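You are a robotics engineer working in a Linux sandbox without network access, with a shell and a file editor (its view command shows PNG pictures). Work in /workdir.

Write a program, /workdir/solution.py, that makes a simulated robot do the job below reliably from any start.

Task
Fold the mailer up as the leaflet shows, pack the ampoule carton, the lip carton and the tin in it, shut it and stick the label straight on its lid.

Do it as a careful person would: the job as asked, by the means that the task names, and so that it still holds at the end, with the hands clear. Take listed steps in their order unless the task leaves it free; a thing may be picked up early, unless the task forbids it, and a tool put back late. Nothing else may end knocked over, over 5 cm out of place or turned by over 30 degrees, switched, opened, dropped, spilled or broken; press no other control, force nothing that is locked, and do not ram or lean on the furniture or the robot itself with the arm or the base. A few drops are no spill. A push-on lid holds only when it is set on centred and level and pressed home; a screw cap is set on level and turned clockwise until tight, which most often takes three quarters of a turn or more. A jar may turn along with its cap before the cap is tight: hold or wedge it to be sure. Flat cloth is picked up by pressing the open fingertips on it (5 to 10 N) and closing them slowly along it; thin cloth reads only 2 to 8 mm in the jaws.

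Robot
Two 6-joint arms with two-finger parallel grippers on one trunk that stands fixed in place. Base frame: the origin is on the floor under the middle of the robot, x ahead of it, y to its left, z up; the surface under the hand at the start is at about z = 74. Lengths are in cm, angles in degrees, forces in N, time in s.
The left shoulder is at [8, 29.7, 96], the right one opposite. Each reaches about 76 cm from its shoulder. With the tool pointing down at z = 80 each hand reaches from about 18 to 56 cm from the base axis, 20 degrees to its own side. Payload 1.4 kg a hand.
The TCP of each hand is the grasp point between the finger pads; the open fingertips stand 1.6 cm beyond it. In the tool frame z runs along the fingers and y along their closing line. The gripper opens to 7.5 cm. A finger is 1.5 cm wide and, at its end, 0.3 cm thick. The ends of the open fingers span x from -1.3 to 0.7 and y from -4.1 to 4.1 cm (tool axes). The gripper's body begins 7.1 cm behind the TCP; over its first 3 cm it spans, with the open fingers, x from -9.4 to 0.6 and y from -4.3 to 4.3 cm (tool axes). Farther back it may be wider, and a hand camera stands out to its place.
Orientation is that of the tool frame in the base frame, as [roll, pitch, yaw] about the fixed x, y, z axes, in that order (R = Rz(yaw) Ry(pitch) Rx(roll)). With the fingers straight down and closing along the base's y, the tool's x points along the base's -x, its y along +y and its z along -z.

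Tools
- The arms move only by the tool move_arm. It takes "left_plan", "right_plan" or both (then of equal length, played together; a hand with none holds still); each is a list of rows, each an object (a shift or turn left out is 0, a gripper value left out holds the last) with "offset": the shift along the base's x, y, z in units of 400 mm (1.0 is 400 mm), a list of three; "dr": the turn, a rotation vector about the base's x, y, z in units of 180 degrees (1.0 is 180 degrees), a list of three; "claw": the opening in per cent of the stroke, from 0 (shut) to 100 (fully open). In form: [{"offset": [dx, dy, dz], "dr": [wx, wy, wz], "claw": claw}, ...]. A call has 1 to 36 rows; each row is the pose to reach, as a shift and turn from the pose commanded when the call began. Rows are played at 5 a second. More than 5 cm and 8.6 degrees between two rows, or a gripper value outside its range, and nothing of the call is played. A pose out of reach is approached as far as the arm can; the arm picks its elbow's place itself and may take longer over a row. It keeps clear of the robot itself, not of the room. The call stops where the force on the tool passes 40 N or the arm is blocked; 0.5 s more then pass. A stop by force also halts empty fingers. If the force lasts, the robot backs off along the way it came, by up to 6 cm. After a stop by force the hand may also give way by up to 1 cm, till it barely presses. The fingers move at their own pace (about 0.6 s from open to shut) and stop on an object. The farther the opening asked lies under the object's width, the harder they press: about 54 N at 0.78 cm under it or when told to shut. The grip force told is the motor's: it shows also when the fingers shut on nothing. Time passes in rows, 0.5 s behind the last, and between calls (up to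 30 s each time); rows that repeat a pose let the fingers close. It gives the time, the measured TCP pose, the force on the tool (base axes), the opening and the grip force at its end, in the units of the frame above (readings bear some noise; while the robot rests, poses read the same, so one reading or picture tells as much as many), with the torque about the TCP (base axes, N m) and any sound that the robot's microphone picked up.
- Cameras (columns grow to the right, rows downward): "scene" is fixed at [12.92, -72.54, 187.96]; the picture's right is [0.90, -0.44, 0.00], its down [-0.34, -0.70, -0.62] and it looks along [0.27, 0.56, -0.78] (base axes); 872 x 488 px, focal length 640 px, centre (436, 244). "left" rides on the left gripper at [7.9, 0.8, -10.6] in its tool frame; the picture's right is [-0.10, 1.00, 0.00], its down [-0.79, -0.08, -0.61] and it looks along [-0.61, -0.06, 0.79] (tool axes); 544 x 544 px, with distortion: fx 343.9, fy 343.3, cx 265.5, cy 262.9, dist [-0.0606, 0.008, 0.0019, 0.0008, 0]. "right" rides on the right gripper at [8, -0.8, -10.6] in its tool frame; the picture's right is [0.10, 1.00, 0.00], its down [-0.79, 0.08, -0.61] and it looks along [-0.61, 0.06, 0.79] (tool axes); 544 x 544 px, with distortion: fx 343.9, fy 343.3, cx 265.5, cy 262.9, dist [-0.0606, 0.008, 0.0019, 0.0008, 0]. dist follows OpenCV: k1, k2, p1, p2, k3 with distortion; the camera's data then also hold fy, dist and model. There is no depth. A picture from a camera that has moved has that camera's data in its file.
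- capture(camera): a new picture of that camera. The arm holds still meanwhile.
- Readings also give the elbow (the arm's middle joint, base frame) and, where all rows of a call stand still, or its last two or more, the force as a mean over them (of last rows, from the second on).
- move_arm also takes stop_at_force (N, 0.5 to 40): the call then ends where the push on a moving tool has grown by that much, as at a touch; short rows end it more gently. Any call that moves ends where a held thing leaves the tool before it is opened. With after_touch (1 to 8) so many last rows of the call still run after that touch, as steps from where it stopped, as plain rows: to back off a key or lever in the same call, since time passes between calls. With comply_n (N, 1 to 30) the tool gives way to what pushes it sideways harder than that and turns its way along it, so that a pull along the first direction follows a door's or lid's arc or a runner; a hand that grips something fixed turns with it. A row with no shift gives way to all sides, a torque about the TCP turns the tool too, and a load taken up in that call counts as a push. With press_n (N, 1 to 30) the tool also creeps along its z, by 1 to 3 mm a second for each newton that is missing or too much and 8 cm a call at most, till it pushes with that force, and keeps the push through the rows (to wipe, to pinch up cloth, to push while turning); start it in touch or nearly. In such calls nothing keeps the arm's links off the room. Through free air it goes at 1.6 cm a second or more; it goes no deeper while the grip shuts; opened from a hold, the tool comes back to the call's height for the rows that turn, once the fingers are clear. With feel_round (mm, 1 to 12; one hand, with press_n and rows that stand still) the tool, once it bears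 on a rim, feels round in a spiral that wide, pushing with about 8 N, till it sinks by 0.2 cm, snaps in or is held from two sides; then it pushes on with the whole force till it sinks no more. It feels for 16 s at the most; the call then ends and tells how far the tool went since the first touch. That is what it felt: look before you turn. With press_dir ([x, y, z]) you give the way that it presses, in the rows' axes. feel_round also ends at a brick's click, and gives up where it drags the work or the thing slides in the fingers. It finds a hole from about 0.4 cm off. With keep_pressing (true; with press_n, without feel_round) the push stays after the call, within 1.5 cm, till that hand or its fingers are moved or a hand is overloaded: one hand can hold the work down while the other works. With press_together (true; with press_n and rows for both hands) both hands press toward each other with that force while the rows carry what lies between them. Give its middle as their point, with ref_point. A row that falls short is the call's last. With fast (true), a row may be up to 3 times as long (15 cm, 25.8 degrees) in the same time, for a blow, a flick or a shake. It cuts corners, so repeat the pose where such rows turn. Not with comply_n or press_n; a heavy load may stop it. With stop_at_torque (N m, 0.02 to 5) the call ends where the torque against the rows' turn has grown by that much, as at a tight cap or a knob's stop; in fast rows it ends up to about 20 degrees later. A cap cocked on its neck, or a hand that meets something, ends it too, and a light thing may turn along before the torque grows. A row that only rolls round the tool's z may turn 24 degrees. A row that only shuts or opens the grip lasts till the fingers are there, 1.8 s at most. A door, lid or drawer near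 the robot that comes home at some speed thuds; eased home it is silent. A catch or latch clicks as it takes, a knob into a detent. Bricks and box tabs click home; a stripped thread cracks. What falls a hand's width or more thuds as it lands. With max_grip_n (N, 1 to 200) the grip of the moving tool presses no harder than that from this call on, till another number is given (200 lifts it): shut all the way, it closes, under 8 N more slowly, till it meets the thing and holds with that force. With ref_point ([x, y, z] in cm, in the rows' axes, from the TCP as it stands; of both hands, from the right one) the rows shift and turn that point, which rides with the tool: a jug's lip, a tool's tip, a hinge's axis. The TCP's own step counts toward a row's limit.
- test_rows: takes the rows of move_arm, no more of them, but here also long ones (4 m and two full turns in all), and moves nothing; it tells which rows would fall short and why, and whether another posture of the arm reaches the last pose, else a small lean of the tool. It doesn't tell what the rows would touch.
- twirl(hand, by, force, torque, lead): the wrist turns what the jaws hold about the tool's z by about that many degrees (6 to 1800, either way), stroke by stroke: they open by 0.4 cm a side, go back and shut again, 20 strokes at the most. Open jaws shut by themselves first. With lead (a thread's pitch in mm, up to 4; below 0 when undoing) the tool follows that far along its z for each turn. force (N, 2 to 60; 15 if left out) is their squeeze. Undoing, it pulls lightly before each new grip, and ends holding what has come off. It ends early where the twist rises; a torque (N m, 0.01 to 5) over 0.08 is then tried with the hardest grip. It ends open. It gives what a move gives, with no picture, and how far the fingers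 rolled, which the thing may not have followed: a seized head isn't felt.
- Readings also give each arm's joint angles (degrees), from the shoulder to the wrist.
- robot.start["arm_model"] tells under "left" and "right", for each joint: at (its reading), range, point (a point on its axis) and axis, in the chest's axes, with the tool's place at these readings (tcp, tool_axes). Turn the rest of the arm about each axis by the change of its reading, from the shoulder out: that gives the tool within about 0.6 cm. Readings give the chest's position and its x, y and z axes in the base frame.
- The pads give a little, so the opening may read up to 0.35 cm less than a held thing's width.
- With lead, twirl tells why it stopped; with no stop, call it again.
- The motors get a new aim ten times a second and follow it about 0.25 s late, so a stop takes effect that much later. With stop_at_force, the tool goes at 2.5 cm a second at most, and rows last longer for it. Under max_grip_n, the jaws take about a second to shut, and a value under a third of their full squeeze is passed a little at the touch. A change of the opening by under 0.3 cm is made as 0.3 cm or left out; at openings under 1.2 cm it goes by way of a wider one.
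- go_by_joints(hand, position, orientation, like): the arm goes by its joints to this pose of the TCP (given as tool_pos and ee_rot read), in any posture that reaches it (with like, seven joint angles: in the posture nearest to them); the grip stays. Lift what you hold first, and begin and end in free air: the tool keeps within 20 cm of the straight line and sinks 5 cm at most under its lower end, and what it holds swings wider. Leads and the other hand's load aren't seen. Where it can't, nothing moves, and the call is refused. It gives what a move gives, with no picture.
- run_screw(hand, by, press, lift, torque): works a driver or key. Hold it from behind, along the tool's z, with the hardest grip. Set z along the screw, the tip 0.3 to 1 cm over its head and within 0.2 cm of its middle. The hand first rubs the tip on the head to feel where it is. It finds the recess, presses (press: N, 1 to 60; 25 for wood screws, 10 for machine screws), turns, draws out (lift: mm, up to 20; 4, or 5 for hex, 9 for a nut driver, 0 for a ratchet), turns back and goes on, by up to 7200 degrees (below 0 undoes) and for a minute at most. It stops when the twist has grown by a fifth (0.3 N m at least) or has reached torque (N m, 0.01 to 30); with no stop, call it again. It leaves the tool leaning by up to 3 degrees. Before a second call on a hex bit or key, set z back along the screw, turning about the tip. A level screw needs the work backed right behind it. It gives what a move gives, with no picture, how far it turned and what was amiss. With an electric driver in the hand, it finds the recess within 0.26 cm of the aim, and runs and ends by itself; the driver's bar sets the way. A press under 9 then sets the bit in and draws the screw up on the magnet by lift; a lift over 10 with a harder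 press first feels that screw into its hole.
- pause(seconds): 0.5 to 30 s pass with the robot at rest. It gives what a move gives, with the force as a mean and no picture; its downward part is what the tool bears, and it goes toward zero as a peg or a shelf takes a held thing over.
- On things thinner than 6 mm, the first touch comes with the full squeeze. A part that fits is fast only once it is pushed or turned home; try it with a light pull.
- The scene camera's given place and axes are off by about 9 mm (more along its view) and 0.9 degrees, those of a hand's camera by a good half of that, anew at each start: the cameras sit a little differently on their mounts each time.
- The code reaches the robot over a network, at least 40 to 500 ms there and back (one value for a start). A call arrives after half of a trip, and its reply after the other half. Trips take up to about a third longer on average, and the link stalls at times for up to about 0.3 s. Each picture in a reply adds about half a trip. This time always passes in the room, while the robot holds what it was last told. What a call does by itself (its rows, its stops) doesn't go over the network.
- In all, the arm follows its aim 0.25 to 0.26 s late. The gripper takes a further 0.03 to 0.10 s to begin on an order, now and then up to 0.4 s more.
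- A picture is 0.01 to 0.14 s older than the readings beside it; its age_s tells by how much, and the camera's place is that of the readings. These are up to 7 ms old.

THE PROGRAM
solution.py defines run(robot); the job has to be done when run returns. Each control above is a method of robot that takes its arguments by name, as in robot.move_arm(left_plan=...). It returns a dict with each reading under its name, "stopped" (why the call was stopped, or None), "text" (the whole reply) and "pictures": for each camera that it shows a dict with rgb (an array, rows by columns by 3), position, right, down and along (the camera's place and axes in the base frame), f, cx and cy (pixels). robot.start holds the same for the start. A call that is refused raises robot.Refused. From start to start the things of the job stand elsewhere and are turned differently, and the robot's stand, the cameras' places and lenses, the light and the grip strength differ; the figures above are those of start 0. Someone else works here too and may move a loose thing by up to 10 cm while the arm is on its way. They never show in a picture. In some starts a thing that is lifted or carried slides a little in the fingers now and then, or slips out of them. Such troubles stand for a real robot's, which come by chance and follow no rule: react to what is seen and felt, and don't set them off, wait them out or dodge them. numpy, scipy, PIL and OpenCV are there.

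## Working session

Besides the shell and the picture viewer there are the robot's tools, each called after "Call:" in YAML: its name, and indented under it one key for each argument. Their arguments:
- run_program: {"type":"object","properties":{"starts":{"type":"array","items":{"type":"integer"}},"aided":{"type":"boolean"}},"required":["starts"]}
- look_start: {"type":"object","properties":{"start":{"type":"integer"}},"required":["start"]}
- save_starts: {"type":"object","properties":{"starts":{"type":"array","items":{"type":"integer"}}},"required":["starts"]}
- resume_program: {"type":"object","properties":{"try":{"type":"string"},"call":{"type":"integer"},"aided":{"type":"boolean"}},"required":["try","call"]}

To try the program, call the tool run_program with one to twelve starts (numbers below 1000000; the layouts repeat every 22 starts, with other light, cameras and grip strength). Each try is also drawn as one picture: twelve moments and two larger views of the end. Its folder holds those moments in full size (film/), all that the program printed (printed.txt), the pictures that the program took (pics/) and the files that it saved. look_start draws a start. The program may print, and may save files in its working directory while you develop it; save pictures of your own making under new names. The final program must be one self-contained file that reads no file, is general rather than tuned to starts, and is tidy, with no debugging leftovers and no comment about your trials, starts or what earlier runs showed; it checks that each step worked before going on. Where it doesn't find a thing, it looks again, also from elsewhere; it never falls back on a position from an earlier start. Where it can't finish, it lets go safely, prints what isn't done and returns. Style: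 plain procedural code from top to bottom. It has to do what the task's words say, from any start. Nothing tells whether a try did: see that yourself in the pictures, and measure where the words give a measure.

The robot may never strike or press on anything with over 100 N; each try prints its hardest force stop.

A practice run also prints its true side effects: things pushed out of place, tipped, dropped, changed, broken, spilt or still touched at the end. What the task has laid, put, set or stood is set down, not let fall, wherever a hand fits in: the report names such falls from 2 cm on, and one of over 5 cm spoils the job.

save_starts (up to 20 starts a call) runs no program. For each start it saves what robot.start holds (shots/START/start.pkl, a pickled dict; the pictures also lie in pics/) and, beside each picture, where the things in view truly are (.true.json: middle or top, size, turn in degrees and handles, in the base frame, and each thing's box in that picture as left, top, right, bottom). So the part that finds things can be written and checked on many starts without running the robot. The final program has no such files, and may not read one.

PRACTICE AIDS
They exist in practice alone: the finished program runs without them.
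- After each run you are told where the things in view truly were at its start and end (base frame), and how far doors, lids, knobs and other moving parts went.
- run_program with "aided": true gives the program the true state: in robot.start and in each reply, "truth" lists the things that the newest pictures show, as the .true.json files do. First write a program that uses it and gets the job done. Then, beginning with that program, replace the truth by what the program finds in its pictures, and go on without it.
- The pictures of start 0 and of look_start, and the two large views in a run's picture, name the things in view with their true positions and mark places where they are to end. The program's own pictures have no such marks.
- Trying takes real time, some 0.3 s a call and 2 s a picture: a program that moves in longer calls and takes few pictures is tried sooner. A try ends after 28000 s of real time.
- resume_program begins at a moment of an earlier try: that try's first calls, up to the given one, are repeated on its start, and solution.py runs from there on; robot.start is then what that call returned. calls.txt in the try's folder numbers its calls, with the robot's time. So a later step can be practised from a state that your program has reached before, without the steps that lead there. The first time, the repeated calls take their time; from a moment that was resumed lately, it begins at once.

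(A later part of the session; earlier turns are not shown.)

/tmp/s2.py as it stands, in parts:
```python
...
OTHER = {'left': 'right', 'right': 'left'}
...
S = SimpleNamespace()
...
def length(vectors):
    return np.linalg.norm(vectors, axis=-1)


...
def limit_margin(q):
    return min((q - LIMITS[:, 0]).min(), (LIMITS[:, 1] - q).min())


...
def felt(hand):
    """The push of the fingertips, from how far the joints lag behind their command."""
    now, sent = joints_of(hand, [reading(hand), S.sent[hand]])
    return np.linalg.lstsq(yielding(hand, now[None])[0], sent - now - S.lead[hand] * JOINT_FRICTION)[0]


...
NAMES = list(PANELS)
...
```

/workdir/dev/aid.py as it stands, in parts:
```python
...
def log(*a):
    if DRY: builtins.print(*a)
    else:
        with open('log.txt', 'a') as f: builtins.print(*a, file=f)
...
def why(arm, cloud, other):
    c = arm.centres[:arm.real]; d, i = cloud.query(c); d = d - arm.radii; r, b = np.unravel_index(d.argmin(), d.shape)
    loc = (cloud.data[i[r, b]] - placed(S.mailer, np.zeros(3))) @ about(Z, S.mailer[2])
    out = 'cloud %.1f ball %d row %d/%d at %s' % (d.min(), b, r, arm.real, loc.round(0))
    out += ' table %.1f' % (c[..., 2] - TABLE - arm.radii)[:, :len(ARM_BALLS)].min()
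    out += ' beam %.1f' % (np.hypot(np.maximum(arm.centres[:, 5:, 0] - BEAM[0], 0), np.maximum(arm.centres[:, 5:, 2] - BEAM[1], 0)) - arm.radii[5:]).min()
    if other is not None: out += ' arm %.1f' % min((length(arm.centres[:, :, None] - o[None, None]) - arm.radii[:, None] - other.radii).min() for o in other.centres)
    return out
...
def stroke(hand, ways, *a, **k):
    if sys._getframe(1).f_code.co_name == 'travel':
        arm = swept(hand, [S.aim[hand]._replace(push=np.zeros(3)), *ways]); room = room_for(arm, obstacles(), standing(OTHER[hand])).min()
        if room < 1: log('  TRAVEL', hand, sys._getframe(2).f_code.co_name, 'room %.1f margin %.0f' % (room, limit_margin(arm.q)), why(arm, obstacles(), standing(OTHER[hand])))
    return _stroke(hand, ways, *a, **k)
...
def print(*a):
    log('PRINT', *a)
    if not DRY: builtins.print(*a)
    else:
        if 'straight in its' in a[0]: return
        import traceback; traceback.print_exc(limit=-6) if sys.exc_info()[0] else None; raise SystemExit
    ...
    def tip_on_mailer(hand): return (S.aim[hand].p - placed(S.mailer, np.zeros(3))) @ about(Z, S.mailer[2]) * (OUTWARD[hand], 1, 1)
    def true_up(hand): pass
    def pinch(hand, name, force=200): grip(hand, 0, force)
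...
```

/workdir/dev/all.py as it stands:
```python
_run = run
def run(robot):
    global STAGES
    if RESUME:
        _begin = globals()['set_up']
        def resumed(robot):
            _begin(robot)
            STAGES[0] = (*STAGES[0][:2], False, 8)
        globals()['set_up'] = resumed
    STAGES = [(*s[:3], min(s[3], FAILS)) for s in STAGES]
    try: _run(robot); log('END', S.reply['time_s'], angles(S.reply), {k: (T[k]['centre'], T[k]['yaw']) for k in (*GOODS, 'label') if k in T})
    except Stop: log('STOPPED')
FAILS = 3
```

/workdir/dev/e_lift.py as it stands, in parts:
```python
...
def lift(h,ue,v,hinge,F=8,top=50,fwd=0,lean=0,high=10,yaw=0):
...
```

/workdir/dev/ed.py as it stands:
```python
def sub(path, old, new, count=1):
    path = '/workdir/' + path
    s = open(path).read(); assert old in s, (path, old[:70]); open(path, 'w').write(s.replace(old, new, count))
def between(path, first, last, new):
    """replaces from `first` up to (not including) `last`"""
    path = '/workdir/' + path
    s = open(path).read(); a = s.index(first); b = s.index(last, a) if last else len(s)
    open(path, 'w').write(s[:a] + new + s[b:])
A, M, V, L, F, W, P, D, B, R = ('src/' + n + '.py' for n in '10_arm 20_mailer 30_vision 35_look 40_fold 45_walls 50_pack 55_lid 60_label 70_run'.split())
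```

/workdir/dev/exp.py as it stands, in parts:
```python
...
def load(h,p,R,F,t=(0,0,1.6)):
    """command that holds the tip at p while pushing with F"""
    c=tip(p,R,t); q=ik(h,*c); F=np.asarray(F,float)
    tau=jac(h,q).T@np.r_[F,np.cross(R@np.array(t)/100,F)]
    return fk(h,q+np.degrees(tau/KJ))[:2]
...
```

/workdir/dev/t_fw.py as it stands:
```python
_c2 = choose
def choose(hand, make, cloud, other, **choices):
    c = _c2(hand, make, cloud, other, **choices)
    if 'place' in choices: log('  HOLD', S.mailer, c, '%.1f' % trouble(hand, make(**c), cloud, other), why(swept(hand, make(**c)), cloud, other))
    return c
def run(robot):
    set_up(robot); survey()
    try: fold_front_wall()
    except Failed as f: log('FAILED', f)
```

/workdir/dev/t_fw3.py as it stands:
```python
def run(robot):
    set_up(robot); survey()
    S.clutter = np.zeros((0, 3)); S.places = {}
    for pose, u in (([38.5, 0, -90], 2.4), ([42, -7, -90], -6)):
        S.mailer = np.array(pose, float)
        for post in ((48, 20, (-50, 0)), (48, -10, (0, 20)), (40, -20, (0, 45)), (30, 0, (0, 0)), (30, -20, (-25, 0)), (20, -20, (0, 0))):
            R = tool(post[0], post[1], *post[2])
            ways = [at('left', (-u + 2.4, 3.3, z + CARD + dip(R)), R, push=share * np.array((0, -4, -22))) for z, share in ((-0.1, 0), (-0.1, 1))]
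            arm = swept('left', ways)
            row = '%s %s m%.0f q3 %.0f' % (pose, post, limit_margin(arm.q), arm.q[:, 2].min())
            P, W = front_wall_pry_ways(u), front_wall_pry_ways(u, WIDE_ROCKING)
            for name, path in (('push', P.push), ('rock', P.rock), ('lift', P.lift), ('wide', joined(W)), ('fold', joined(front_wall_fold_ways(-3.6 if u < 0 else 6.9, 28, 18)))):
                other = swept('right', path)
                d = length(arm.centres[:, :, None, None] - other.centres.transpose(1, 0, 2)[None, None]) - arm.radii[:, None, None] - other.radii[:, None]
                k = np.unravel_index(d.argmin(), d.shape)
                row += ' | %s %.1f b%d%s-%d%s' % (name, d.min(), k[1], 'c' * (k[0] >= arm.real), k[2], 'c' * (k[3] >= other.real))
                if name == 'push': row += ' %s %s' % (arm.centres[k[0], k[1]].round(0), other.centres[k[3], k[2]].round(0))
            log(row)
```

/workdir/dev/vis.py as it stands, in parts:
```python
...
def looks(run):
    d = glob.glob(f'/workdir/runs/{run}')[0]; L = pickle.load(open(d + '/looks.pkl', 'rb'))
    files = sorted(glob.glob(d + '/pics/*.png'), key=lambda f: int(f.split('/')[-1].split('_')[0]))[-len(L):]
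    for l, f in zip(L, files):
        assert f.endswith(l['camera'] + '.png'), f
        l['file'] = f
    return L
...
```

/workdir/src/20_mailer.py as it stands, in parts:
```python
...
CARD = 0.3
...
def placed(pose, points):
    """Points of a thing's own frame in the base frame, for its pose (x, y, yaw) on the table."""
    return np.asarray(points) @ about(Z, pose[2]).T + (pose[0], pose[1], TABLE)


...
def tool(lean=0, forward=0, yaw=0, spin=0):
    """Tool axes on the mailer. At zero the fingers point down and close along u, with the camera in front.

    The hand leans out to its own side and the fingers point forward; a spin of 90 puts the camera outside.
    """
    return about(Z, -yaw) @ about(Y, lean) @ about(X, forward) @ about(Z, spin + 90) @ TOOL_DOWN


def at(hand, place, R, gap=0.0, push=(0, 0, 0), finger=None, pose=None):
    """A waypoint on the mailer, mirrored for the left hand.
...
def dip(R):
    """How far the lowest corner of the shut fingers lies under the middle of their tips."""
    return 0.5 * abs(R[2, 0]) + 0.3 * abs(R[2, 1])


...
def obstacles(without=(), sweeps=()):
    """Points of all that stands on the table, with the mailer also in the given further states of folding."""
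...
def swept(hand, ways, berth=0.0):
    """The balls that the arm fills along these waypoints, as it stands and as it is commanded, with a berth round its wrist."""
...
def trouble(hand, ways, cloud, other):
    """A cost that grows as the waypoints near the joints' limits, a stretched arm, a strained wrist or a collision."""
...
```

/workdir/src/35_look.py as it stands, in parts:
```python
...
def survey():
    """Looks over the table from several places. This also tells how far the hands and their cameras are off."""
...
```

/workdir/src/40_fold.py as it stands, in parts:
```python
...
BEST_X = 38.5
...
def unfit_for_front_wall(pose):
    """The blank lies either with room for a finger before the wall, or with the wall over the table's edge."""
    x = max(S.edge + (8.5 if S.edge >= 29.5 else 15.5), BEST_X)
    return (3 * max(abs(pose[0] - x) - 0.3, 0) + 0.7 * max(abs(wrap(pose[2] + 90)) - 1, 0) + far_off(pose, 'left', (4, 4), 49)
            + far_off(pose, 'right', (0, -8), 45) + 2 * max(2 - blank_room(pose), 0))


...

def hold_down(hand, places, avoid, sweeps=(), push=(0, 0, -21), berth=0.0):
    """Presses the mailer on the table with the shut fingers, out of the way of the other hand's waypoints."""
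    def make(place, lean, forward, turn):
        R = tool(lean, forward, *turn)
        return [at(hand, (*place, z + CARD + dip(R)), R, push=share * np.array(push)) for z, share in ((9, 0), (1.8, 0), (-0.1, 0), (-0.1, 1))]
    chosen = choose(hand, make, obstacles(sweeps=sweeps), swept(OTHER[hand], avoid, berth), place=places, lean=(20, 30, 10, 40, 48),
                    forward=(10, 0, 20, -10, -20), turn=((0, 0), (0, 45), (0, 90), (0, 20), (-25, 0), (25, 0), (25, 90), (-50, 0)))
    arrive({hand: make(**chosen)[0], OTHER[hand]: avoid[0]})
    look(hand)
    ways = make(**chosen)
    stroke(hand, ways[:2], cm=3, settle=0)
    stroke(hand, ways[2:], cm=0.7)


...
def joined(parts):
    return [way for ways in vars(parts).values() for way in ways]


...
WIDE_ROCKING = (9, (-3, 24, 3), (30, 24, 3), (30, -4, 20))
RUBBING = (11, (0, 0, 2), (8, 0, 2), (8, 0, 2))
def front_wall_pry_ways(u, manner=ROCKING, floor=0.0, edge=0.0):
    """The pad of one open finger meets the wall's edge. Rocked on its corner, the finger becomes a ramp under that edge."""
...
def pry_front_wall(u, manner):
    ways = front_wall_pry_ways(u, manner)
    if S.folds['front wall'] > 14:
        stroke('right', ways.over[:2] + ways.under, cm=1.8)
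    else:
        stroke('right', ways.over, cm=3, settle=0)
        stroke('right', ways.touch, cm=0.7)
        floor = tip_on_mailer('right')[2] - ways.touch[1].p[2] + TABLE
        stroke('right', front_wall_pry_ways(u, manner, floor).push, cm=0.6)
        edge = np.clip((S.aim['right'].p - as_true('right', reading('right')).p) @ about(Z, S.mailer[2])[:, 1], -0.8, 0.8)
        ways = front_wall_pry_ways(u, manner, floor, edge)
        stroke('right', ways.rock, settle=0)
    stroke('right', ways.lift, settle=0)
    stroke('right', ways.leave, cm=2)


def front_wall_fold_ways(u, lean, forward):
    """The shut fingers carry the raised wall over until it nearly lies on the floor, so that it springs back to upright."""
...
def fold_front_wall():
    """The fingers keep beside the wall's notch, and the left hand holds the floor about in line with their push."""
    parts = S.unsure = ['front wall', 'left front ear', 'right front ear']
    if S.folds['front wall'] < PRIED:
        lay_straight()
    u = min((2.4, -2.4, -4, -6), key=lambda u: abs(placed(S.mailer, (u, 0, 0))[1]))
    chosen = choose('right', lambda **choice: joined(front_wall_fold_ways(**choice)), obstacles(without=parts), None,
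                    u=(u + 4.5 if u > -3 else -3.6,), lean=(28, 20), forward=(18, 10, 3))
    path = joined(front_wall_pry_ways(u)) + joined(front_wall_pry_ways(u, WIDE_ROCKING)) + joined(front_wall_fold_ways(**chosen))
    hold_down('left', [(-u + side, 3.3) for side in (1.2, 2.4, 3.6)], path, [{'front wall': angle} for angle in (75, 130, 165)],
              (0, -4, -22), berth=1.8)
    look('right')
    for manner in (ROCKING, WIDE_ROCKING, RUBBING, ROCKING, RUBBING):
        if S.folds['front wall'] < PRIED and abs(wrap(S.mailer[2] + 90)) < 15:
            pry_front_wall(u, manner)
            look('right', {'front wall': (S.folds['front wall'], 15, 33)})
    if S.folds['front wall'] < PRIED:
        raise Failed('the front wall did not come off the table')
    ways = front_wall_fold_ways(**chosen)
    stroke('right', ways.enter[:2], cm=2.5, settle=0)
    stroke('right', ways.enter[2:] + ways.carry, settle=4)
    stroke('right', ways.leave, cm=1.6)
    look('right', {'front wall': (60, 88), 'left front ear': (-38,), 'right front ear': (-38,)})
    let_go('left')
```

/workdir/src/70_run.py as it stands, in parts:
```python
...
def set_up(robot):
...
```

```bash
cd /workdir; sed -i "s/'c' \* (k\[0\] >= arm.real)/'c' * int(k[0] >= arm.real)/; s/'c' \* (k\[3\] >= other.real)/'c' * int(k[3] >= other.real)/" dev/t_fw3.py; dev/mk dev/t_fw3.py -d 1 2>&1 | cut -c1-260
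```

```text
--- start 1
[38.5, 0, -90] (48, 20, (-50, 0)) m37 q3 62 | push 3.2 b4c-21c [ 37.  16. 104.] [34.  9. 96.] | rock 6.5 b39-39c | lift 7.5 b40-39c | wide 2.4 b8c-14c | fold 7.6 b39-39
[38.5, 0, -90] (48, -10, (0, 20)) m40 q3 79 | push 3.0 b8c-14c [41. 15. 97.] [36.  8. 95.] | rock 6.4 b39-39c | lift 7.3 b28-39c | wide 2.3 b9c-19c | fold 7.6 b39-39
[38.5, 0, -90] (40, -20, (0, 45)) m29 q3 54 | push 2.1 b4c-21c [ 36.  15. 104.] [34.  9. 96.] | rock 6.4 b39-39c | lift 6.9 b28-39c | wide 0.8 b8c-14c | fold 7.6 b39-39
[38.5, 0, -90] (30, 0, (0, 0)) m56 q3 87 | push -3.3 b38-33c [33.  7. 86.] [33.  6. 85.] | rock 4.2 b38-33c | lift 4.7 b28-39c | wide -2.8 b38-29c | fold 6.6 b38-29
[38.5, 0, -90] (30, -20, (-25, 0)) m-46 q3 -24 | push -1.4 b47c-25c [36.  5. 86.] [36.  6. 86.] | rock 3.6 b39-25c | lift 3.9 b39-25c | wide -2.9 b49-18c | fold 6.9 b46-19
[38.5, 0, -90] (20, -20, (0, 0)) m-4 q3 18 | push -2.5 b4c-21c [35. 14. 98.] [34.  9. 96.] | rock 4.3 b38-25c | lift 4.2 b38-42c | wide -2.6 b38c-25c | fold 6.5 b38-25
[42, -7, -90] (48, 20, (-50, 0)) m17 q3 39 | push 0.7 b4c-21c [ 38.  18. 100.] [38. 10. 96.] | rock 6.4 b39-39c | lift 7.5 b40-39c | wide 1.4 b7c-20c | fold 5.9 b39-39
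[42, -7, -90] (48, -10, (0, 20)) m40 q3 65 | push 2.3 b7c-21c [42. 16. 98.] [38. 10. 96.] | rock 6.4 b39-39c | lift 7.2 b41-39c | wide 1.8 b8c-20c | fold 5.8 b39-39
[42, -7, -90] (40, -20, (0, 45)) m1 q3 23 | push -1.0 b4c-21c [36. 17. 99.] [38. 10. 96.] | rock 6.4 b39-39c | lift 6.9 b28-39c | wide -0.5 b7c-20c | fold 5.8 b39-39
[42, -7, -90] (30, 0, (0, 0)) m49 q3 76 | push -3.4 b38-33c [37.  8. 86.] [37.  8. 85.] | rock 4.3 b38-33c | lift 4.6 b28-39c | wide -2.8 b38-29c | fold 4.6 b38-29
[42, -7, -90] (30, -20, (-25, 0)) m-69 q3 -47 | push -2.8 b50c-21 [36. 10. 94.] [36. 10. 95.] | rock 4.7 b25c-19c | lift 3.8 b25c-19c | wide -1.8 b45c-21 | fold 5.4 b25c-19
[42, -7, -90] (20, -20, (0, 0)) m-29 q3 -7 | push -3.4 b38c-19c [38.  9. 93.] [38. 10. 93.] | rock 4.6 b39-45c | lift 2.6 b39-39c | wide -4.5 b38c-19 | fold 4.2 b41-25
dry ok 18.0 s 6 calls 6 looks
```

```bash
cd /workdir; grep -E 'TEXT|pry_front|hold_down|choose|PRINT' runs/078_start5/log.txt | head -42 | cut -c1-210; grep -c 'meet the other' runs/078_start*/log.txt runs/073*/log.txt
```

```text
#76 hold_down l tip 8.3 4.5 2.2 err -0.1 -0.2 -0.3 F 1 -2 3 g0.0 | 41.2,-7.0,-89 t0 
#77 hold_down l tip 8.6 4.0 0.2 err 0.2 -0.7 -0.4 F 2 -1 27 g0.0 | 41.2,-7.0,-89 t0 
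#79 pry_front_wall r tip -5.2 -11.0 1.6 err 0.1 -0.0 -0.0 F 6 -3 2 g6.01 | 41.2,-7.0,-89 t0 
#80 pry_front_wall r tip -5.6 -11.0 0.6 err -0.3 -0.1 0.1 F 0 -1 10 g5.98 | 41.2,-7.0,-89 t0 
   TEXT  ['right hand out of reach, approached as far as the arm can: row 4 (row 4: the arm would meet the other arm; short by 1.0 cm and 2.0 degrees)'] [0.5, 2.2, 25.0] [-9.8, -2.1, 5.8]
#82 pry_front_wall r tip -5.2 -9.2 0.8 err 0.1 0.5 0.2 F 2 -8 7 g6.04 | 41.2,-7.0,-89 t0 
   TEXT  ['right hand out of reach, approached as far as the arm can: row 1 (row 1: the arm would meet the other arm; short by 1.3 cm and 6.0 degrees)'] [-0.1, 1.6, 24.9] [-4.6, 4.7, 5.8]
   TEXT  ['right hand out of reach, approached as far as the arm can: row 1 (row 1: the arm would meet the other arm; short by 0.9 cm and 5.0 degrees)'] [-0.4, 1.0, 25.5] [-3.9, 6.3, 5.3]
   TEXT  ['right hand out of reach, approached as far as the arm can: row 1 (row 1: the arm would meet the other arm; short by 0.9 cm and 6.0 degrees)'] [-0.4, 1.6, 24.8] [-5.7, 4.6, 5.5]
   TEXT  ['right hand out of reach, approached as far as the arm can: row 1 (row 1: the arm would meet the other arm; short by 0.9 cm and 6.0 degrees)'] [-0.6, 0.9, 26.2] [-5.3, 4.9, 5.0]
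   TEXT  ['right hand out of reach, approached as far as the arm can: row 1 (row 1: the arm would meet the other arm; short by 0.9 cm and 6.0 degrees)'] [0.1, 1.9, 24.8] [-5.1, 5.1, 5.8]
   TEXT  ['right hand out of reach, approached as far as the arm can: row 1 (row 1: the arm would meet the other arm; short by 0.9 cm and 6.0 degrees)'] [-0.1, 1.5, 25.6] [-4.4, 4.5, 5.6]
   TEXT  ['right hand out of reach, approached as far as the arm can: row 1 (row 1: the arm would meet the other arm; short by 0.9 cm and 5.0 degrees)'] [-0.3, 1.2, 25.2] [-5.7, 4.7, 5.8]
   TEXT  ['right hand out of reach, approached as far as the arm can: row 1 (row 1: the arm would meet the other arm; short by 0.9 cm and 5.0 degrees)'] [-0.6, 1.2, 25.5] [-4.8, 4.6, 5.6]
   TEXT  ['right hand out of reach, approached as far as the arm can: row 1 (row 1: the arm would meet the other arm; short by 0.9 cm and 5.0 degrees)'] [0.6, 1.0, 25.6] [-5.9, 3.9, 5.4]
   TEXT  ['right hand out of reach, approached as far as the arm can: row 1 (row 1: the arm would meet the other arm; short by 0.9 cm and 5.0 degrees)'] [0.5, 1.9, 24.8] [-5.0, 3.9, 6.0]
   TEXT  ['right hand out of reach, approached as far as the arm can: row 1 (row 1: the arm would meet the other arm; short by 0.9 cm and 5.0 degrees)'] [0.4, 1.3, 24.1] [-6.2, 4.7, 5.6]
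#93 pry_front_wall r tip -5.2 -9.2 0.8 err 0.9 -0.0 -0.6 F -5 -6 6 g6.04 | 41.2,-7.0,-89 t0 
PRINT Trying again, as a hand was stopped on its way.
  choose hold_down l {'place': (8.4, 4.7), 'lean': 48, 'forward': -10, 'turn': (0, 45)} cost 4.8 margin 27 q3 54 strain 19 room 0.7 (2.9s) cloud 5.7 ball 38 row 4/8 at [-30.   1.   2.] table 3.2 beam 21.1 arm 2
#134 hold_down l tip 8.4 4.6 2.5 err -0.0 -0.1 -0.1 F 0 1 2 g0.0 | 42.0,-5.5,-88 t0 
#135 hold_down l tip 8.7 4.0 0.2 err 0.3 -0.7 -0.4 F 1 1 23 g0.0 | 42.0,-5.6,-88 t0 
#137 pry_front_wall r tip -5.3 -11.1 1.4 err -0.0 -0.1 -0.2 F 2 0 0 g6.01 | 42.0,-5.6,-88 t0 
#138 pry_front_wall r tip -5.3 -11.3 0.6 err 0.0 -0.3 0.2 F -2 2 11 g5.98 | 42.0,-5.6,-88 t0 
#139 pry_front_wall r tip -4.9 -9.2 0.8 err 0.4 0.5 0.2 F 5 -9 7 g6.04 | 42.0,-5.6,-88 t0 
#140 pry_front_wall r tip -5.8 -9.1 1.5 err 0.3 0.1 0.1 F -2 -5 4 g6.04 | 42.1,-5.6,-88 t0 
#141 pry_front_wall r tip -4.3 -9.1 4.6 err 1.8 -3.2 -2.0 F 4 -13 -0 g3.19 | 43.1,-6.0,-83 t7 bw:7 fw:15
#142 pry_front_wall r tip -5.3 -10.9 9.6 err -0.1 0.1 -0.1 F -3 2 -3 g5.98 | 43.0,-6.0,-83 t0 
#144 pry_front_wall r tip -4.8 -11.2 1.1 err -0.0 -0.1 -0.3 F 6 -4 1 g5.98 | 43.0,-6.0,-83 t0 
#145 pry_front_wall r tip -4.9 -11.2 0.3 err -0.2 -0.1 0.1 F -2 3 10 g5.95 | 43.0,-6.0,-83 t0 
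#146 pry_front_wall r tip -4.4 -9.6 0.5 err 0.3 0.2 0.2 F 2 -10 7 g6.04 | 43.0,-6.0,-83 t0 
#147 pry_front_wall r tip -6.1 -9.3 1.5 err -0.0 0.2 0.1 F -1 -5 3 g6.04 | 43.0,-6.0,-83 t0 
#148 pry_front_wall r tip -7.0 -1.8 9.5 err -1.0 4.4 2.9 F 3 -4 -1 g3.16 | 43.2,-6.1,-82 t0 
#149 pry_front_wall r tip -4.7 -11.0 9.3 err -0.0 0.1 -0.1 F -1 -1 -2 g5.98 | 43.2,-6.1,-82 t0 
#151 pry_front_wall r tip -6.0 -11.0 1.0 err -0.0 -0.1 -0.3 F 4 -4 1 g5.98 | 43.2,-6.1,-82 t0 
#152 pry_front_wall r tip -6.0 -11.2 0.2 err 0.0 -0.4 0.1 F -2 2 11 g5.98 | 43.2,-6.1,-82 t0 
#153 pry_front_wall r tip -5.6 -9.0 0.5 err 0.4 0.5 0.2 F 5 -14 8 g6.04 | 43.2,-6.1,-82 t0 
#154 pry_front_wall r tip -5.5 -8.8 0.5 err 0.5 0.1 0.2 F -4 -9 3 g6.04 | 43.2,-6.1,-82 t0 
#155 pry_front_wall r tip -7.3 -0.7 7.6 err -1.3 5.0 1.7 F 3 -5 -0 g3.19 | 43.8,-6.2,-79 t0 
   TEXT  ['right hand out of reach, approached as far as the arm can: row 2 (row 2: the arm would meet the other arm; short by 0.6 cm and 1.0 degrees)'] [3.2, 0.4, 24.4] [5.1, 4.6, -2.5]
   TEXT  ['right hand out of reach, approached as far as the arm can: row 1 (row 1: the arm would meet the other arm; short by 2.4 cm and 3.0 degrees)'] [3.5, 0.9, 23.3] [3.1, 3.4, -1.1]
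   TEXT  ['right hand out of reach, approached as far as the arm can: row 1 (row 1: the arm would meet the other arm; short by 2.3 cm and 3.0 degrees)'] [3.5, 1.7, 22.5] [3.3, 4.0, -0.9]
runs/078_start1/log.txt:0
runs/078_start10/log.txt:3
runs/078_start11/log.txt:0
runs/078_start12/log.txt:0
runs/078_start14/log.txt:0
runs/078_start15/log.txt:0
runs/078_start2/log.txt:0
runs/078_start4/log.txt:0
runs/078_start5/log.txt:21
runs/078_start6/log.txt:0
runs/078_start7/log.txt:12
runs/078_start8/log.txt:0
runs/073_start0/log.txt:0
runs/073_start10/log.txt:0
runs/073_start11/log.txt:0
runs/073_start13/log.txt:3
runs/073_start17/log.txt:0
runs/073_start21/log.txt:0
runs/073_start3/log.txt:0
runs/073_start6/log.txt:0
```

```bash
cd /workdir; cat > /tmp/e5.py <<'EOF'
import sys; sys.path.insert(0,'dev')
from ed import *
sub(F, "u = min((2.4, -2.4, -4, -6), key=lambda u: abs(placed(S.mailer, (u, 0, 0))[1]))", "u = min((4.5, 2.4, -2.4, -3.5, -4.8), key=lambda u: abs(placed(S.mailer, (u, 0, 0))[1] + 1))")
sub(F, "u=(u + 4.5 if u > -3 else -3.6,)", "u=(min(u + 4.5, 6.9) if u > -3 else -3.6,)")
sub(F, "[(-u + side, 3.3) for side in (1.2, 2.4, 3.6)]", "[(-u + side, 3.0) for side in (3, 4, 5)]")
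sub(F, "berth=1.8)", "berth=1.5)")
sub(F, '''    stroke('right', ways.lift, settle=0)
    stroke('right', ways.leave, cm=2)
''', '''    stroke('right', ways.lift[:2], settle=0)
    if felt('right') @ ways.lift[1].push > 0.3 * manner[0] ** 2:
        stroke('right', ways.lift[2:], settle=0)
    stroke('right', ways.leave, cm=2)
''')
EOF
python3 /tmp/e5.py; (dev/mk dev/t_fw.py -d 0 1 2 4 5 6 8 10 12 21 2>&1 | grep -E '^---|HOLD|FAIL|Error|line|choose' | cut -c1-230); grep -hE 'pry_front_wall' runs/078_start{1,4,7,14}/log.txt | cut -c1-130 | head -40
```

```text
--- start 0
  choose choose l {'place': (2.6, 3.0), 'lean': 48, 'forward': -10, 'turn': (0, 20)} cost 60.0 margin 26 q3 55 strain 19 room -1.3 (3.0s) cloud 1.4 ball 38 row 4/8 at [-15.  -2.   4.] table 3.6 beam 18.9 arm -0.3
  HOLD [ 42.21  -0.04 -93.4 ] {'place': (2.6, 3.0), 'lean': 48, 'forward': -10, 'turn': (0, 20)} 60.0 cloud 1.4 ball 38 row 4/8 at [-15.  -2.   4.] table 3.6 beam 18.9 arm -0.3
--- start 1
  choose choose l {'place': (9.8, 3.0), 'lean': 48, 'forward': -20, 'turn': (0, 20)} cost 5.6 margin 26 q3 66 strain 18 room 0.4 (3.4s) cloud 1.9 ball 39 row 3/8 at [-10.   1.   2.] table 3.0 beam 16.5 arm 1.4
  HOLD [ 38.    -7.75 -87.95] {'place': (9.8, 3.0), 'lean': 48, 'forward': -20, 'turn': (0, 20)} 5.6 cloud 1.9 ball 39 row 3/8 at [-10.   1.   2.] table 3.0 beam 16.5 arm 1.4
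--- start 2
  choose choose l {'place': (9.8, 3.0), 'lean': 48, 'forward': -20, 'turn': (0, 20)} cost 5.8 margin 23 q3 66 strain 17 room 0.4 (3.4s) cloud 1.9 ball 39 row 3/8 at [-10.   1.   2.] table 3.0 beam 16.7 arm 1.4
  HOLD [ 36.83  -6.71 -90.25] {'place': (9.8, 3.0), 'lean': 48, 'forward': -20, 'turn': (0, 20)} 5.8 cloud 1.9 ball 39 row 3/8 at [-10.   1.   2.] table 3.0 beam 16.7 arm 1.4
--- start 4
  choose choose l {'place': (2.6, 3.0), 'lean': 48, 'forward': -20, 'turn': (0, 20)} cost 8.9 margin 12 q3 49 strain 17 room 0.2 (3.2s) cloud 1.9 ball 39 row 3/8 at [-3.  1.  2.] table 3.0 beam 19.5 arm 1.2
  HOLD [ 38.56   0.46 -92.89] {'place': (2.6, 3.0), 'lean': 48, 'forward': -20, 'turn': (0, 20)} 8.9 cloud 1.9 ball 39 row 3/8 at [-3.  1.  2.] table 3.0 beam 19.5 arm 1.2
--- start 5
  choose choose l {'place': (9.8, 3.0), 'lean': 48, 'forward': -10, 'turn': (0, 20)} cost 60.6 margin 25 q3 53 strain 19 room -1.3 (3.0s) cloud 1.8 ball 39 row 3/8 at [-10.   1.   2.] table 3.6 beam 19.3 arm -0.3
  HOLD [ 42.23  -7.12 -93.37] {'place': (9.8, 3.0), 'lean': 48, 'forward': -10, 'turn': (0, 20)} 60.6 cloud 1.8 ball 39 row 3/8 at [-10.   1.   2.] table 3.6 beam 19.3 arm -0.3
--- start 6
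  choose choose l {'place': (9.8, 3.0), 'lean': 48, 'forward': -20, 'turn': (0, 20)} cost 5.9 margin 27 q3 58 strain 18 room 0.4 (3.1s) cloud 1.9 ball 39 row 3/8 at [-10.   1.   2.] table 3.0 beam 16.4 arm 1.4
  HOLD [ 38.24 -11.86 -88.38] {'place': (9.8, 3.0), 'lean': 48, 'forward': -20, 'turn': (0, 20)} 5.9 cloud 1.9 ball 39 row 3/8 at [-10.   1.   2.] table 3.0 beam 16.4 arm 1.4
--- start 8
  choose choose l {'place': (2.6, 3.0), 'lean': 48, 'forward': -20, 'turn': (0, 20)} cost 6.0 margin 18 q3 59 strain 17 room 0.3 (3.1s) cloud 1.9 ball 39 row 3/8 at [-2.  1.  2.] table 3.0 beam 17.8 arm 1.3
  HOLD [ 37.23  -0.24 -92.29] {'place': (2.6, 3.0), 'lean': 48, 'forward': -20, 'turn': (0, 20)} 6.0 cloud 1.9 ball 39 row 3/8 at [-2.  1.  2.] table 3.0 beam 17.8 arm 1.3
--- start 10
  choose choose l {'place': (0.5, 3.0), 'lean': 48, 'forward': -20, 'turn': (0, 20)} cost 22.2 margin 11 q3 61 strain 16 room -0.2 (3.2s) cloud 1.4 ball 38 row 4/8 at [-13.  -1.   5.] table 3.0 beam 19.1 arm 0.8
  HOLD [ 37.45   7.23 -93.21] {'place': (0.5, 3.0), 'lean': 48, 'forward': -20, 'turn': (0, 20)} 22.2 cloud 1.4 ball 38 row 4/8 at [-13.  -1.   5.] table 3.0 beam 19.1 arm 0.8
--- start 12
  choose choose l {'place': (7.4, 3.0), 'lean': 48, 'forward': -20, 'turn': (0, 20)} cost 5.7 margin 16 q3 56 strain 17 room 0.4 (3.1s) cloud 1.9 ball 39 row 3/8 at [-7.  1.  2.] table 3.0 beam 19.1 arm 1.4
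  HOLD [ 39.49  -2.59 -89.09] {'place': (7.4, 3.0), 'lean': 48, 'forward': -20, 'turn': (0, 20)} 5.7 cloud 1.9 ball 39 row 3/8 at [-7.  1.  2.] table 3.0 beam 19.1 arm 1.4
--- start 21
  choose choose l {'place': (2.6, 3.0), 'lean': 48, 'forward': -20, 'turn': (0, 20)} cost 6.2 margin 15 q3 50 strain 17 room 0.3 (3.1s) cloud 1.9 ball 39 row 3/8 at [-2.  1.  2.] table 3.0 beam 19.5 arm 1.3
  HOLD [ 40.01   0.87 -89.21] {'place': (2.6, 3.0), 'lean': 48, 'forward': -20, 'turn': (0, 20)} 6.2 cloud 1.9 ball 39 row 3/8 at [-2.  1.  2.] table 3.0 beam 19.5 arm 1.3
#37 pry_front_wall r tip -5.4 -11.0 1.5 err -0.1 -0.1 -0.1 F 5 -2 1 g6.0 | 38.2,-7.0,-89 t0 
#38 pry_front_wall r tip -5.6 -11.1 0.6 err -0.3 -0.2 0.2 F -1 2 11 g5.98 | 38.2,-7.0,-89 t0 
#39 pry_front_wall r tip -5.4 -9.3 0.8 err -0.1 0.3 0.2 F 4 -11 6 g6.06 | 38.2,-7.0,-89 t0 
#40 pry_front_wall r tip -5.8 -9.0 1.5 err 0.3 0.3 0.1 F -3 -4 1 g6.06 | 38.4,-7.2,-88 t0 fw:5
#41 pry_front_wall r tip -4.9 -8.9 5.1 err 1.2 -2.9 -1.6 F 5 -15 -0 g3.3 | 39.2,-7.4,-84 t9 bw:9 fw:17 low:2
#42 pry_front_wall r tip -5.4 -11.0 9.8 err -0.1 -0.0 0.2 F -2 0 -4 g5.96 | 39.0,-7.4,-85 t0 
#44 pry_front_wall r tip -4.6 -11.2 1.3 err 0.2 -0.1 -0.1 F 4 -3 2 g5.96 | 39.0,-7.4,-85 t0 
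#45 pry_front_wall r tip -4.7 -11.3 0.4 err 0.1 -0.2 0.2 F -2 2 11 g5.94 | 39.0,-7.4,-85 t0 
#46 pry_front_wall r tip -4.6 -9.7 0.5 err 0.2 0.1 0.1 F 2 -12 6 g6.02 | 39.0,-7.4,-85 t0 
#47 pry_front_wall r tip -5.7 -9.1 1.5 err 0.4 0.4 0.1 F -1 -5 1 g6.02 | 39.1,-7.4,-84 t0 fw:7
#48 pry_front_wall r tip -4.8 -8.5 5.5 err 1.2 -2.2 -1.2 F 5 -12 -1 g3.22 | 39.8,-7.6,-81 t6 bw:6 fw:33 low:2
#49 pry_front_wall r tip -4.7 -11.0 9.5 err 0.0 0.1 0.1 F -0 -1 -2 g6.02 | 39.7,-7.6,-81 t0 fw:20
#29 pry_front_wall r tip 3.2 -11.1 1.6 err 0.1 -0.1 -0.0 F 6 -1 2 g5.98 | 38.1,0.5,-86 t0 
#30 pry_front_wall r tip 2.8 -11.1 0.6 err -0.3 -0.1 0.1 F -2 2 11 g5.98 | 38.1,0.5,-86 t0 
#31 pry_front_wall r tip 3.0 -9.2 0.7 err -0.1 0.5 0.2 F 2 -9 6 g6.05 | 38.1,0.5,-86 t0 
#32 pry_front_wall r tip 2.1 -9.0 1.5 err -0.2 0.2 0.2 F -3 -4 0 g6.05 | 38.1,0.5,-86 t0 fw:5
#33 pry_front_wall r tip 2.3 -8.5 5.8 err -0.0 -2.6 -0.8 F 3 -13 1 g3.27 | 38.3,0.5,-85 t6 bw:6 fw:33 low:2
#34 pry_front_wall r tip 3.1 -10.9 9.8 err -0.1 0.0 0.2 F -1 -0 -3 g6.0 | 38.3,0.5,-85 t0 fw:23
#29 pry_front_wall r tip -1.7 -11.0 1.5 err 0.0 -0.1 -0.1 F 7 -3 0 g5.98 | 42.7,-1.4,-89 t0 
#30 pry_front_wall r tip -1.6 -11.3 0.6 err 0.1 -0.3 0.2 F 1 2 11 g5.98 | 42.7,-1.4,-89 t0 
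#32 pry_front_wall r tip -1.3 -9.4 0.8 err 0.4 0.3 0.2 F 3 -9 6 g6.05 | 42.7,-1.4,-89 t0 
#43 pry_front_wall r tip -1.3 -9.3 0.8 err 1.3 0.0 -0.6 F -5 -5 5 g6.05 | 42.7,-1.4,-89 t0 
#65 pry_front_wall r tip -1.9 -11.2 1.4 err -0.2 -0.2 -0.2 F 8 -5 2 g5.95 | 42.7,-1.4,-89 t0 
#66 pry_front_wall r tip -1.8 -11.4 0.6 err -0.1 -0.5 0.2 F -3 2 11 g5.92 | 42.7,-1.4,-89 t0 
#67 pry_front_wall r tip -1.4 -9.4 0.8 err 0.2 0.3 0.2 F 3 -9 7 g5.98 | 42.7,-1.4,-89 t0 
#68 pry_front_wall r tip -2.3 -9.2 1.5 err 0.3 0.2 0.1 F -2 -7 7 g6.02 | 42.7,-1.4,-89 t0 fw:4
#69 pry_front_wall r tip -2.2 -5.9 6.7 err 0.2 0.2 0.0 F 2 -6 1 g3.08 | 42.9,-1.5,-88 t0 fw:70
#70 pry_front_wall r tip -1.7 -11.1 9.4 err -0.1 -0.1 -0.3 F 0 -0 -2 g5.98 | 42.9,-1.5,-88 t0 fw:32
#39 pry_front_wall r tip -5.2 -11.1 1.6 err 0.1 -0.2 -0.1 F 5 -3 2 g6.01 | 37.8,-12.2,-90 t0 
#40 pry_front_wall r tip -5.6 -11.0 0.6 err -0.3 -0.1 0.1 F 0 -0 11 g5.98 | 37.8,-12.2,-90 t0 
#41 pry_front_wall r tip -5.5 -9.3 0.7 err -0.2 0.4 0.1 F 2 -11 7 g6.06 | 37.8,-12.2,-90 t0 
#42 pry_front_wall r tip -6.1 -9.0 1.4 err 0.1 0.3 0.1 F -2 -4 -0 g6.05 | 38.0,-12.3,-89 t0 fw:5
#43 pry_front_wall r tip -5.7 -5.4 6.7 err 0.3 0.6 0.2 F 3 -7 -1 g3.21 | 38.5,-12.5,-86 t0 fw:73
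#44 pry_front_wall r tip -5.3 -11.0 9.8 err -0.1 0.0 0.1 F -1 -0 -3 g5.96 | 38.5,-12.5,-86 t0 fw:34
```

```bash
cd /workdir; python3 - <<'EOF'
import pickle,glob
for d in sorted(glob.glob('runs/07[38]_start*')):
    L=pickle.load(open(d+'/looks.pkl','rb')); l=[l for l in L if 'edge' in l['state']]
    if l: print(d[5:], sorted({int(x['state']['edge']) for x in l}), round(l[0]['truth']['label']['centre'][0]-24,1), end=' | ')
EOF
cat > dev/t_fw3.py <<'EOF'
def run(robot):
    set_up(robot); survey()
    S.clutter = np.zeros((0, 3)); S.places = {}
    for x in (35, 36, 37, 38.5):
        S.mailer = np.array([x, 0, -90.]); u = 2.4
        cl = obstacles(without=NAMES)if 0 else obstacles(without=NAMES[1:])
        log(x, [('%.1f' % trouble('right', w, cl, None), why(swept('right', w), cl, None)[-22:], round(limit_margin(swept('right', w).q))) for w in (joined(front_wall_pry_ways(u)), joined(front_wall_fold_ways(6.9, 28, 18)), joined(front_wall_fold_ways(6.9, 28, 10)))])
    for pose, u in (([36, 0, -90], 2.4), ([38.5, 0, -90], 2.4), ([41, -7, -90], -4.8)):
        S.mailer = np.array(pose, float)
        for side, post in ((3, (48, -10, (0, 20))), (5, (48, -10, (0, 20))), (5, (48, -20, (0, 20))), (5, (48, 0, (0, 20))), (5, (48, 0, (-25, 0)))):
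            R = tool(post[0], post[1], *post[2])
            ways = [at('left', (-u + side, 3.0, z + CARD + dip(R)), R, push=share * np.array((0, -4, -22))) for z, share in ((-0.1, 1), (-0.1, 1))]
            arm = swept('left', ways)
            row = '%s %s %s m%.0f q3 %.0f' % (pose, side, post, limit_margin(arm.q), arm.q[:, 2].min())
            P, W = front_wall_pry_ways(u), front_wall_pry_ways(u, WIDE_ROCKING)
            for name, path in (('push', P.push), ('rock', P.push[-1:] + P.rock), ('lift', P.lift), ('wide', joined(W)), ('rub', joined(front_wall_pry_ways(u, RUBBING))), ('fold', joined(front_wall_fold_ways(-3.6 if u < 0 else 6.9, 28, 18)))):
                other = swept('right', path)
                d = length(arm.centres[:, :, None, None] - other.centres.transpose(1, 0, 2)[None, None]) - arm.radii[:, None, None] - other.radii[:, None]
                k = np.unravel_index(d.argmin(), d.shape)
                row += ' | %s %.1f b%d%s-%d%s' % (name, d.min(), k[1], 'c' * int(k[0] >= arm.real), k[2], 'c' * int(k[3] >= other.real))
            log(row)
EOF
dev/mk dev/t_fw3.py -d 1 2>&1 | cut -c1-260
```

```text
073_start0 [28] 26.7 | 073_start10 [18] 17.8 | 073_start11 [23] 23.3 | 073_start13 [23] 22.1 | 073_start17 [23] 23.2 | 073_start21 [33] 32.9 | 073_start3 [18] 17.6 | 073_start6 [33] 32.7 | 078_start1 [22, 23] 23.0 | 078_start10 [18] 17.8 | 078_start11 [23] 23.3 | 078_start12 [33] 31.8 | 078_start14 [18] 18.3 | 078_start15 [18] 17.0 | 078_start2 [18] 17.7 | 078_start4 [23] 23.1 | 078_start5 [27] 27.3 | 078_start6 [33] 32.7 | 078_start7 [28] 27.3 | 078_start8 [18] 17.4 | --- start 1
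35 [('80.8', '.] table 5.9 beam -1.2', 26), ('103.4', '.] table 5.3 beam -1.7', 16), ('59.8', '.] table 5.3 beam -1.3', 17)]
36 [('46.8', '.] table 5.9 beam -0.8', 27), ('69.4', '.] table 5.3 beam -1.6', 17), ('25.8', '.] table 5.3 beam -0.3', 19)]
37 [('12.8', '2.] table 5.9 beam 0.1', 29), ('35.4', '.] table 5.3 beam -0.6', 18), ('3.3', '2.] table 5.3 beam 0.7', 20)]
38.5 [('0.0', '2.] table 5.9 beam 1.6', 31), ('2.4', '2.] table 5.3 beam 0.9', 20), ('0.0', '2.] table 5.3 beam 2.2', 22)]
[36, 0, -90] 3 (48, -10, (0, 20)) m40 q3 91 | push 3.8 b9c-14c | rock 3.9 b9c-14c | lift 7.5 b40-39c | wide 2.6 b28-25c | rub 2.5 b28-46c | fold 8.0 b39-39
[36, 0, -90] 5 (48, -10, (0, 20)) m40 q3 92 | push 5.0 b28-25c | rock 5.3 b9c-14c | lift 8.4 b39-39c | wide 3.5 b28-25c | rub 3.8 b39-39c | fold 9.8 b39-39
[36, 0, -90] 5 (48, -20, (0, 20)) m37 q3 72 | push 5.4 b3c-21c | rock 5.6 b3c-21c | lift 8.5 b39-39c | wide 4.8 b28-25c | rub 3.8 b39-39c | fold 9.8 b39-39
[36, 0, -90] 5 (48, 0, (0, 20)) m44 q3 108 | push 3.4 b11c-19c | rock 3.5 b11c-19c | lift 8.2 b40-39c | wide 2.3 b28-25c | rub 3.1 b28-25c | fold 9.8 b39-39
[36, 0, -90] 5 (48, 0, (-25, 0)) m40 q3 75 | push 5.9 b3c-21c | rock 6.1 b3c-21c | lift 8.5 b39-39c | wide 4.4 b28-25c | rub 3.8 b39-39c | fold 9.8 b39-39
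[38.5, 0, -90] 3 (48, -10, (0, 20)) m40 q3 81 | push 3.3 b8c-14c | rock 3.5 b8c-14c | lift 7.4 b41-39c | wide 2.5 b28-25c | rub 2.5 b28-46c | fold 8.0 b39-39
[38.5, 0, -90] 5 (48, -10, (0, 20)) m40 q3 83 | push 4.8 b8c-14c | rock 4.9 b8c-14c | lift 8.4 b40-39c | wide 3.4 b28-25c | rub 3.7 b39-39c | fold 9.8 b39-39
[38.5, 0, -90] 5 (48, -20, (0, 20)) m31 q3 59 | push 4.2 b4c-21c | rock 4.4 b4c-21c | lift 8.5 b39-39c | wide 4.5 b4c-21c | rub 3.8 b39-39c | fold 9.8 b39-39
[38.5, 0, -90] 5 (48, 0, (0, 20)) m44 q3 100 | push 3.4 b11c-19c | rock 3.5 b11c-19c | lift 8.1 b40-39c | wide 2.3 b28-25c | rub 3.0 b28-25c | fold 9.8 b39-39
[38.5, 0, -90] 5 (48, 0, (-25, 0)) m34 q3 63 | push 4.5 b4c-21c | rock 4.8 b4c-21c | lift 8.5 b39-39c | wide 4.3 b7c-21c | rub 3.7 b39-39c | fold 9.8 b39-39
[41, -7, -90] 3 (48, -10, (0, 20)) m40 q3 71 | push 2.9 b8c-14c | rock 3.0 b8c-14c | lift 7.3 b41-39c | wide 2.3 b9c-19c | rub 2.4 b39-39c | fold 5.2 b39-39
[41, -7, -90] 5 (48, -10, (0, 20)) m40 q3 72 | push 4.4 b8c-20c | rock 4.6 b8c-14c | lift 8.3 b40-39c | wide 3.4 b28-25c | rub 3.7 b39-39c | fold 6.8 b39-39
[41, -7, -90] 5 (48, -20, (0, 20)) m20 q3 42 | push 2.6 b4c-21c | rock 2.7 b4c-21c | lift 8.5 b39-39c | wide 3.7 b4c-21c | rub 3.0 b4c-21c | fold 6.9 b39-39
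[41, -7, -90] 5 (48, 0, (0, 20)) m43 q3 92 | push 3.3 b28-25c | rock 3.5 b11c-19c | lift 8.1 b40-39c | wide 2.3 b28-25c | rub 3.0 b28-25c | fold 6.8 b39-39
[41, -7, -90] 5 (48, 0, (-25, 0)) m25 q3 47 | push 2.9 b4c-21c | rock 3.1 b4c-21c | lift 8.5 b39-39c | wide 3.6 b7c-20c | rub 3.2 b4c-21c | fold 6.8 b39-39
dry ok 18.0 s 6 calls 6 looks
```

```bash
cd /workdir; cat > /tmp/e6.py <<'EOF'
import sys; sys.path.insert(0,'dev')
from ed import *
sub(F, '''push=(0, 0, -21), berth=0.0):
    """Presses the mailer on the table with the shut fingers, out of the way of the other hand's waypoints."""''', '''push=(0, 0, -21), tight=False):
    """Presses the mailer on the table with the shut fingers, out of the way of the other hand's waypoints.

    Where that is tight, only the hand's pressing pose is kept out of their way, but by a wider berth.
    """''')
sub(F, '''    chosen = choose(hand, make, obstacles(sweeps=sweeps), swept(OTHER[hand], avoid, berth), place=places, lean=(20, 30, 10, 40, 48),
                    forward=(10, 0, 20, -10, -20), turn=(''', '''    chosen = choose(hand, lambda **choice: make(**choice)[3 * tight:], obstacles(sweeps=sweeps), swept(OTHER[hand], avoid, 1.5 * tight),
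                    place=places, lean=(20, 30, 10, 40, 48), forward=(10, 0, 20, -10, -20),
                    turn=(''')
sub(F, "berth=1.5)", "tight=True)")
sub(F, '''    if S.folds['front wall'] > 14:
        stroke''', '''    raised = S.folds['front wall'] > 14
    if raised:
        stroke''')
sub(F, "    if felt('right') @ ways.lift[1].push > 0.3 * manner[0] ** 2:", "    if raised or felt('right') @ ways.lift[1].push > 2 * length(ways.lift[1].push):")
sub(F, "(8.5 if S.edge >= 29.5 else 15.5)", "(8.5 if S.edge >= 29.5 else 15.2)")
sub(F, "return (3 * max(abs(pose[0] - x) - 0.3, 0) +", "return (3 * max(abs(pose[0] - x) - 0.3, 0) + 2 * max(BEST_X - 0.5 - pose[0], 0) +")
EOF
python3 /tmp/e6.py; (dev/mk dev/t_fw.py -d 0 1 2 4 5 6 8 10 12 21 2>&1 | grep -E '^---|HOLD|FAIL|Error|line' | cut -c1-230)
```

```text
--- start 0
  HOLD [ 41.61  -0.04 -93.4 ] {'place': (2.6, 3.0), 'lean': 48, 'forward': 10, 'turn': (-25, 0)} 3.6 cloud 1.7 ball 38 row 0/1 at [-15.  -2.   4.] table 3.5 beam 17.5 arm 2.1
--- start 1
  HOLD [ 38.    -7.75 -87.95] {'place': (8.8, 3.0), 'lean': 48, 'forward': 0, 'turn': (-25, 0)} 1.4 cloud 1.9 ball 39 row 0/1 at [-9.  1.  2.] table 3.5 beam 15.6 arm 2.5
--- start 2
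  HOLD [ 36.83  -6.71 -90.25] {'place': (9.8, 3.0), 'lean': 48, 'forward': -20, 'turn': (0, 45)} 0.9 cloud 1.8 ball 39 row 0/1 at [-10.   1.   2.] table 3.5 beam 18.5 arm 2.5
--- start 4
  HOLD [ 38.56   0.46 -92.89] {'place': (2.6, 3.0), 'lean': 48, 'forward': 10, 'turn': (-25, 0)} 2.0 cloud 1.7 ball 38 row 0/1 at [-15.  -2.   4.] table 3.5 beam 14.3 arm 2.4
--- start 5
  HOLD [ 41.66  -7.12 -93.36] {'place': (9.8, 3.0), 'lean': 48, 'forward': 10, 'turn': (-25, 0)} 3.6 cloud 1.8 ball 39 row 0/1 at [-10.   1.   2.] table 3.5 beam 18.0 arm 2.0
--- start 6
  HOLD [ 39.18 -11.89 -88.31] {'place': (9.8, 3.0), 'lean': 48, 'forward': 0, 'turn': (-25, 0)} 1.6 cloud 1.9 ball 39 row 0/1 at [-10.   1.   2.] table 3.5 beam 16.6 arm 3.0
--- start 8
  HOLD [ 37.23  -0.24 -92.29] {'place': (2.6, 3.0), 'lean': 48, 'forward': 0, 'turn': (-25, 0)} 1.1 cloud 2.0 ball 39 row 0/1 at [-2.  1.  2.] table 3.5 beam 16.9 arm 2.7
--- start 10
  HOLD [ 37.45   7.23 -93.21] {'place': (0.5, 3.0), 'lean': 48, 'forward': 10, 'turn': (-25, 0)} 2.9 cloud 1.1 ball 38 row 0/1 at [-13.  -1.   5.] table 3.5 beam 14.0 arm 2.5
--- start 12
  HOLD [ 39.49  -2.59 -89.09] {'place': (7.4, 3.0), 'lean': 48, 'forward': 0, 'turn': (-25, 0)} 1.1 cloud 1.9 ball 39 row 0/1 at [-7.  1.  2.] table 3.5 beam 18.2 arm 2.6
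--- start 21
  HOLD [ 40.01   0.87 -89.21] {'place': (2.6, 3.0), 'lean': 48, 'forward': 10, 'turn': (-25, 0)} 1.9 cloud 1.7 ball 38 row 0/1 at [-15.  -2.   4.] table 3.5 beam 14.4 arm 2.5
```

```bash
cd /workdir; (dev/mk dev/all.py -d 3 9 2>&1 | grep -E '^---|FAIL|Error|line|PRINT|Trying|Stopped|dry ok|END' | cut -c1-200)
```

```text
--- start 3
PRINT Trying again, as the ampoule carton slipped out of the left hand.Traceback (most recent call last):
  File "/workdir/solution.py", line 2253, in see_through
  File "/workdir/solution.py", line 1913, in pack_next
  File "/workdir/solution.py", line 2417, in g
  File "/workdir/solution.py", line 1890, in lay_good
--- start 9
PRINT Trying again, as the ampoule carton slipped out of the left hand.Traceback (most recent call last):
  File "/workdir/solution.py", line 2253, in see_through
  File "/workdir/solution.py", line 1913, in pack_next
  File "/workdir/solution.py", line 2417, in g
  File "/workdir/solution.py", line 1890, in lay_good
```

```bash
cd /workdir; sed -i 's/^    def true_up(hand): pass$/    def true_up(hand): pass\n    def lost_good(hand): return False/' dev/aid.py; (dev/mk dev/all.py -d 3 9 2>&1 | grep -E '^---|FAIL|Error|line|PRINT|Trying|Stopped|dry ok|END' | cut -c1-200)
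```

```text
--- start 3
PRINT The label is not seen to lie straight in its place.
END 773.0  {'ampoule carton': ([31.8, 30.9, 75.2], 92.0), 'lip carton': ([49.8, 31.0, 75.2], 92.0), 'tin': ([42.5, 31.0, 75.2], 90.0), 'label': ([41.6, -39.6, 81.5], -84.0)}
dry ok 773.0 s 336 calls 90 looks
--- start 9
PRINT The label is not seen to lie straight in its place.
END 791.6  {'ampoule carton': ([49.1, 32.3, 75.2], -93.0), 'lip carton': ([31.2, 33.9, 75.2], -93.0), 'tin': ([38.4, 33.3, 75.2], -95.0), 'label': ([42.1, -36.4, 81.5], -92.0)}
dry ok 791.6 s 345 calls 98 looks
```

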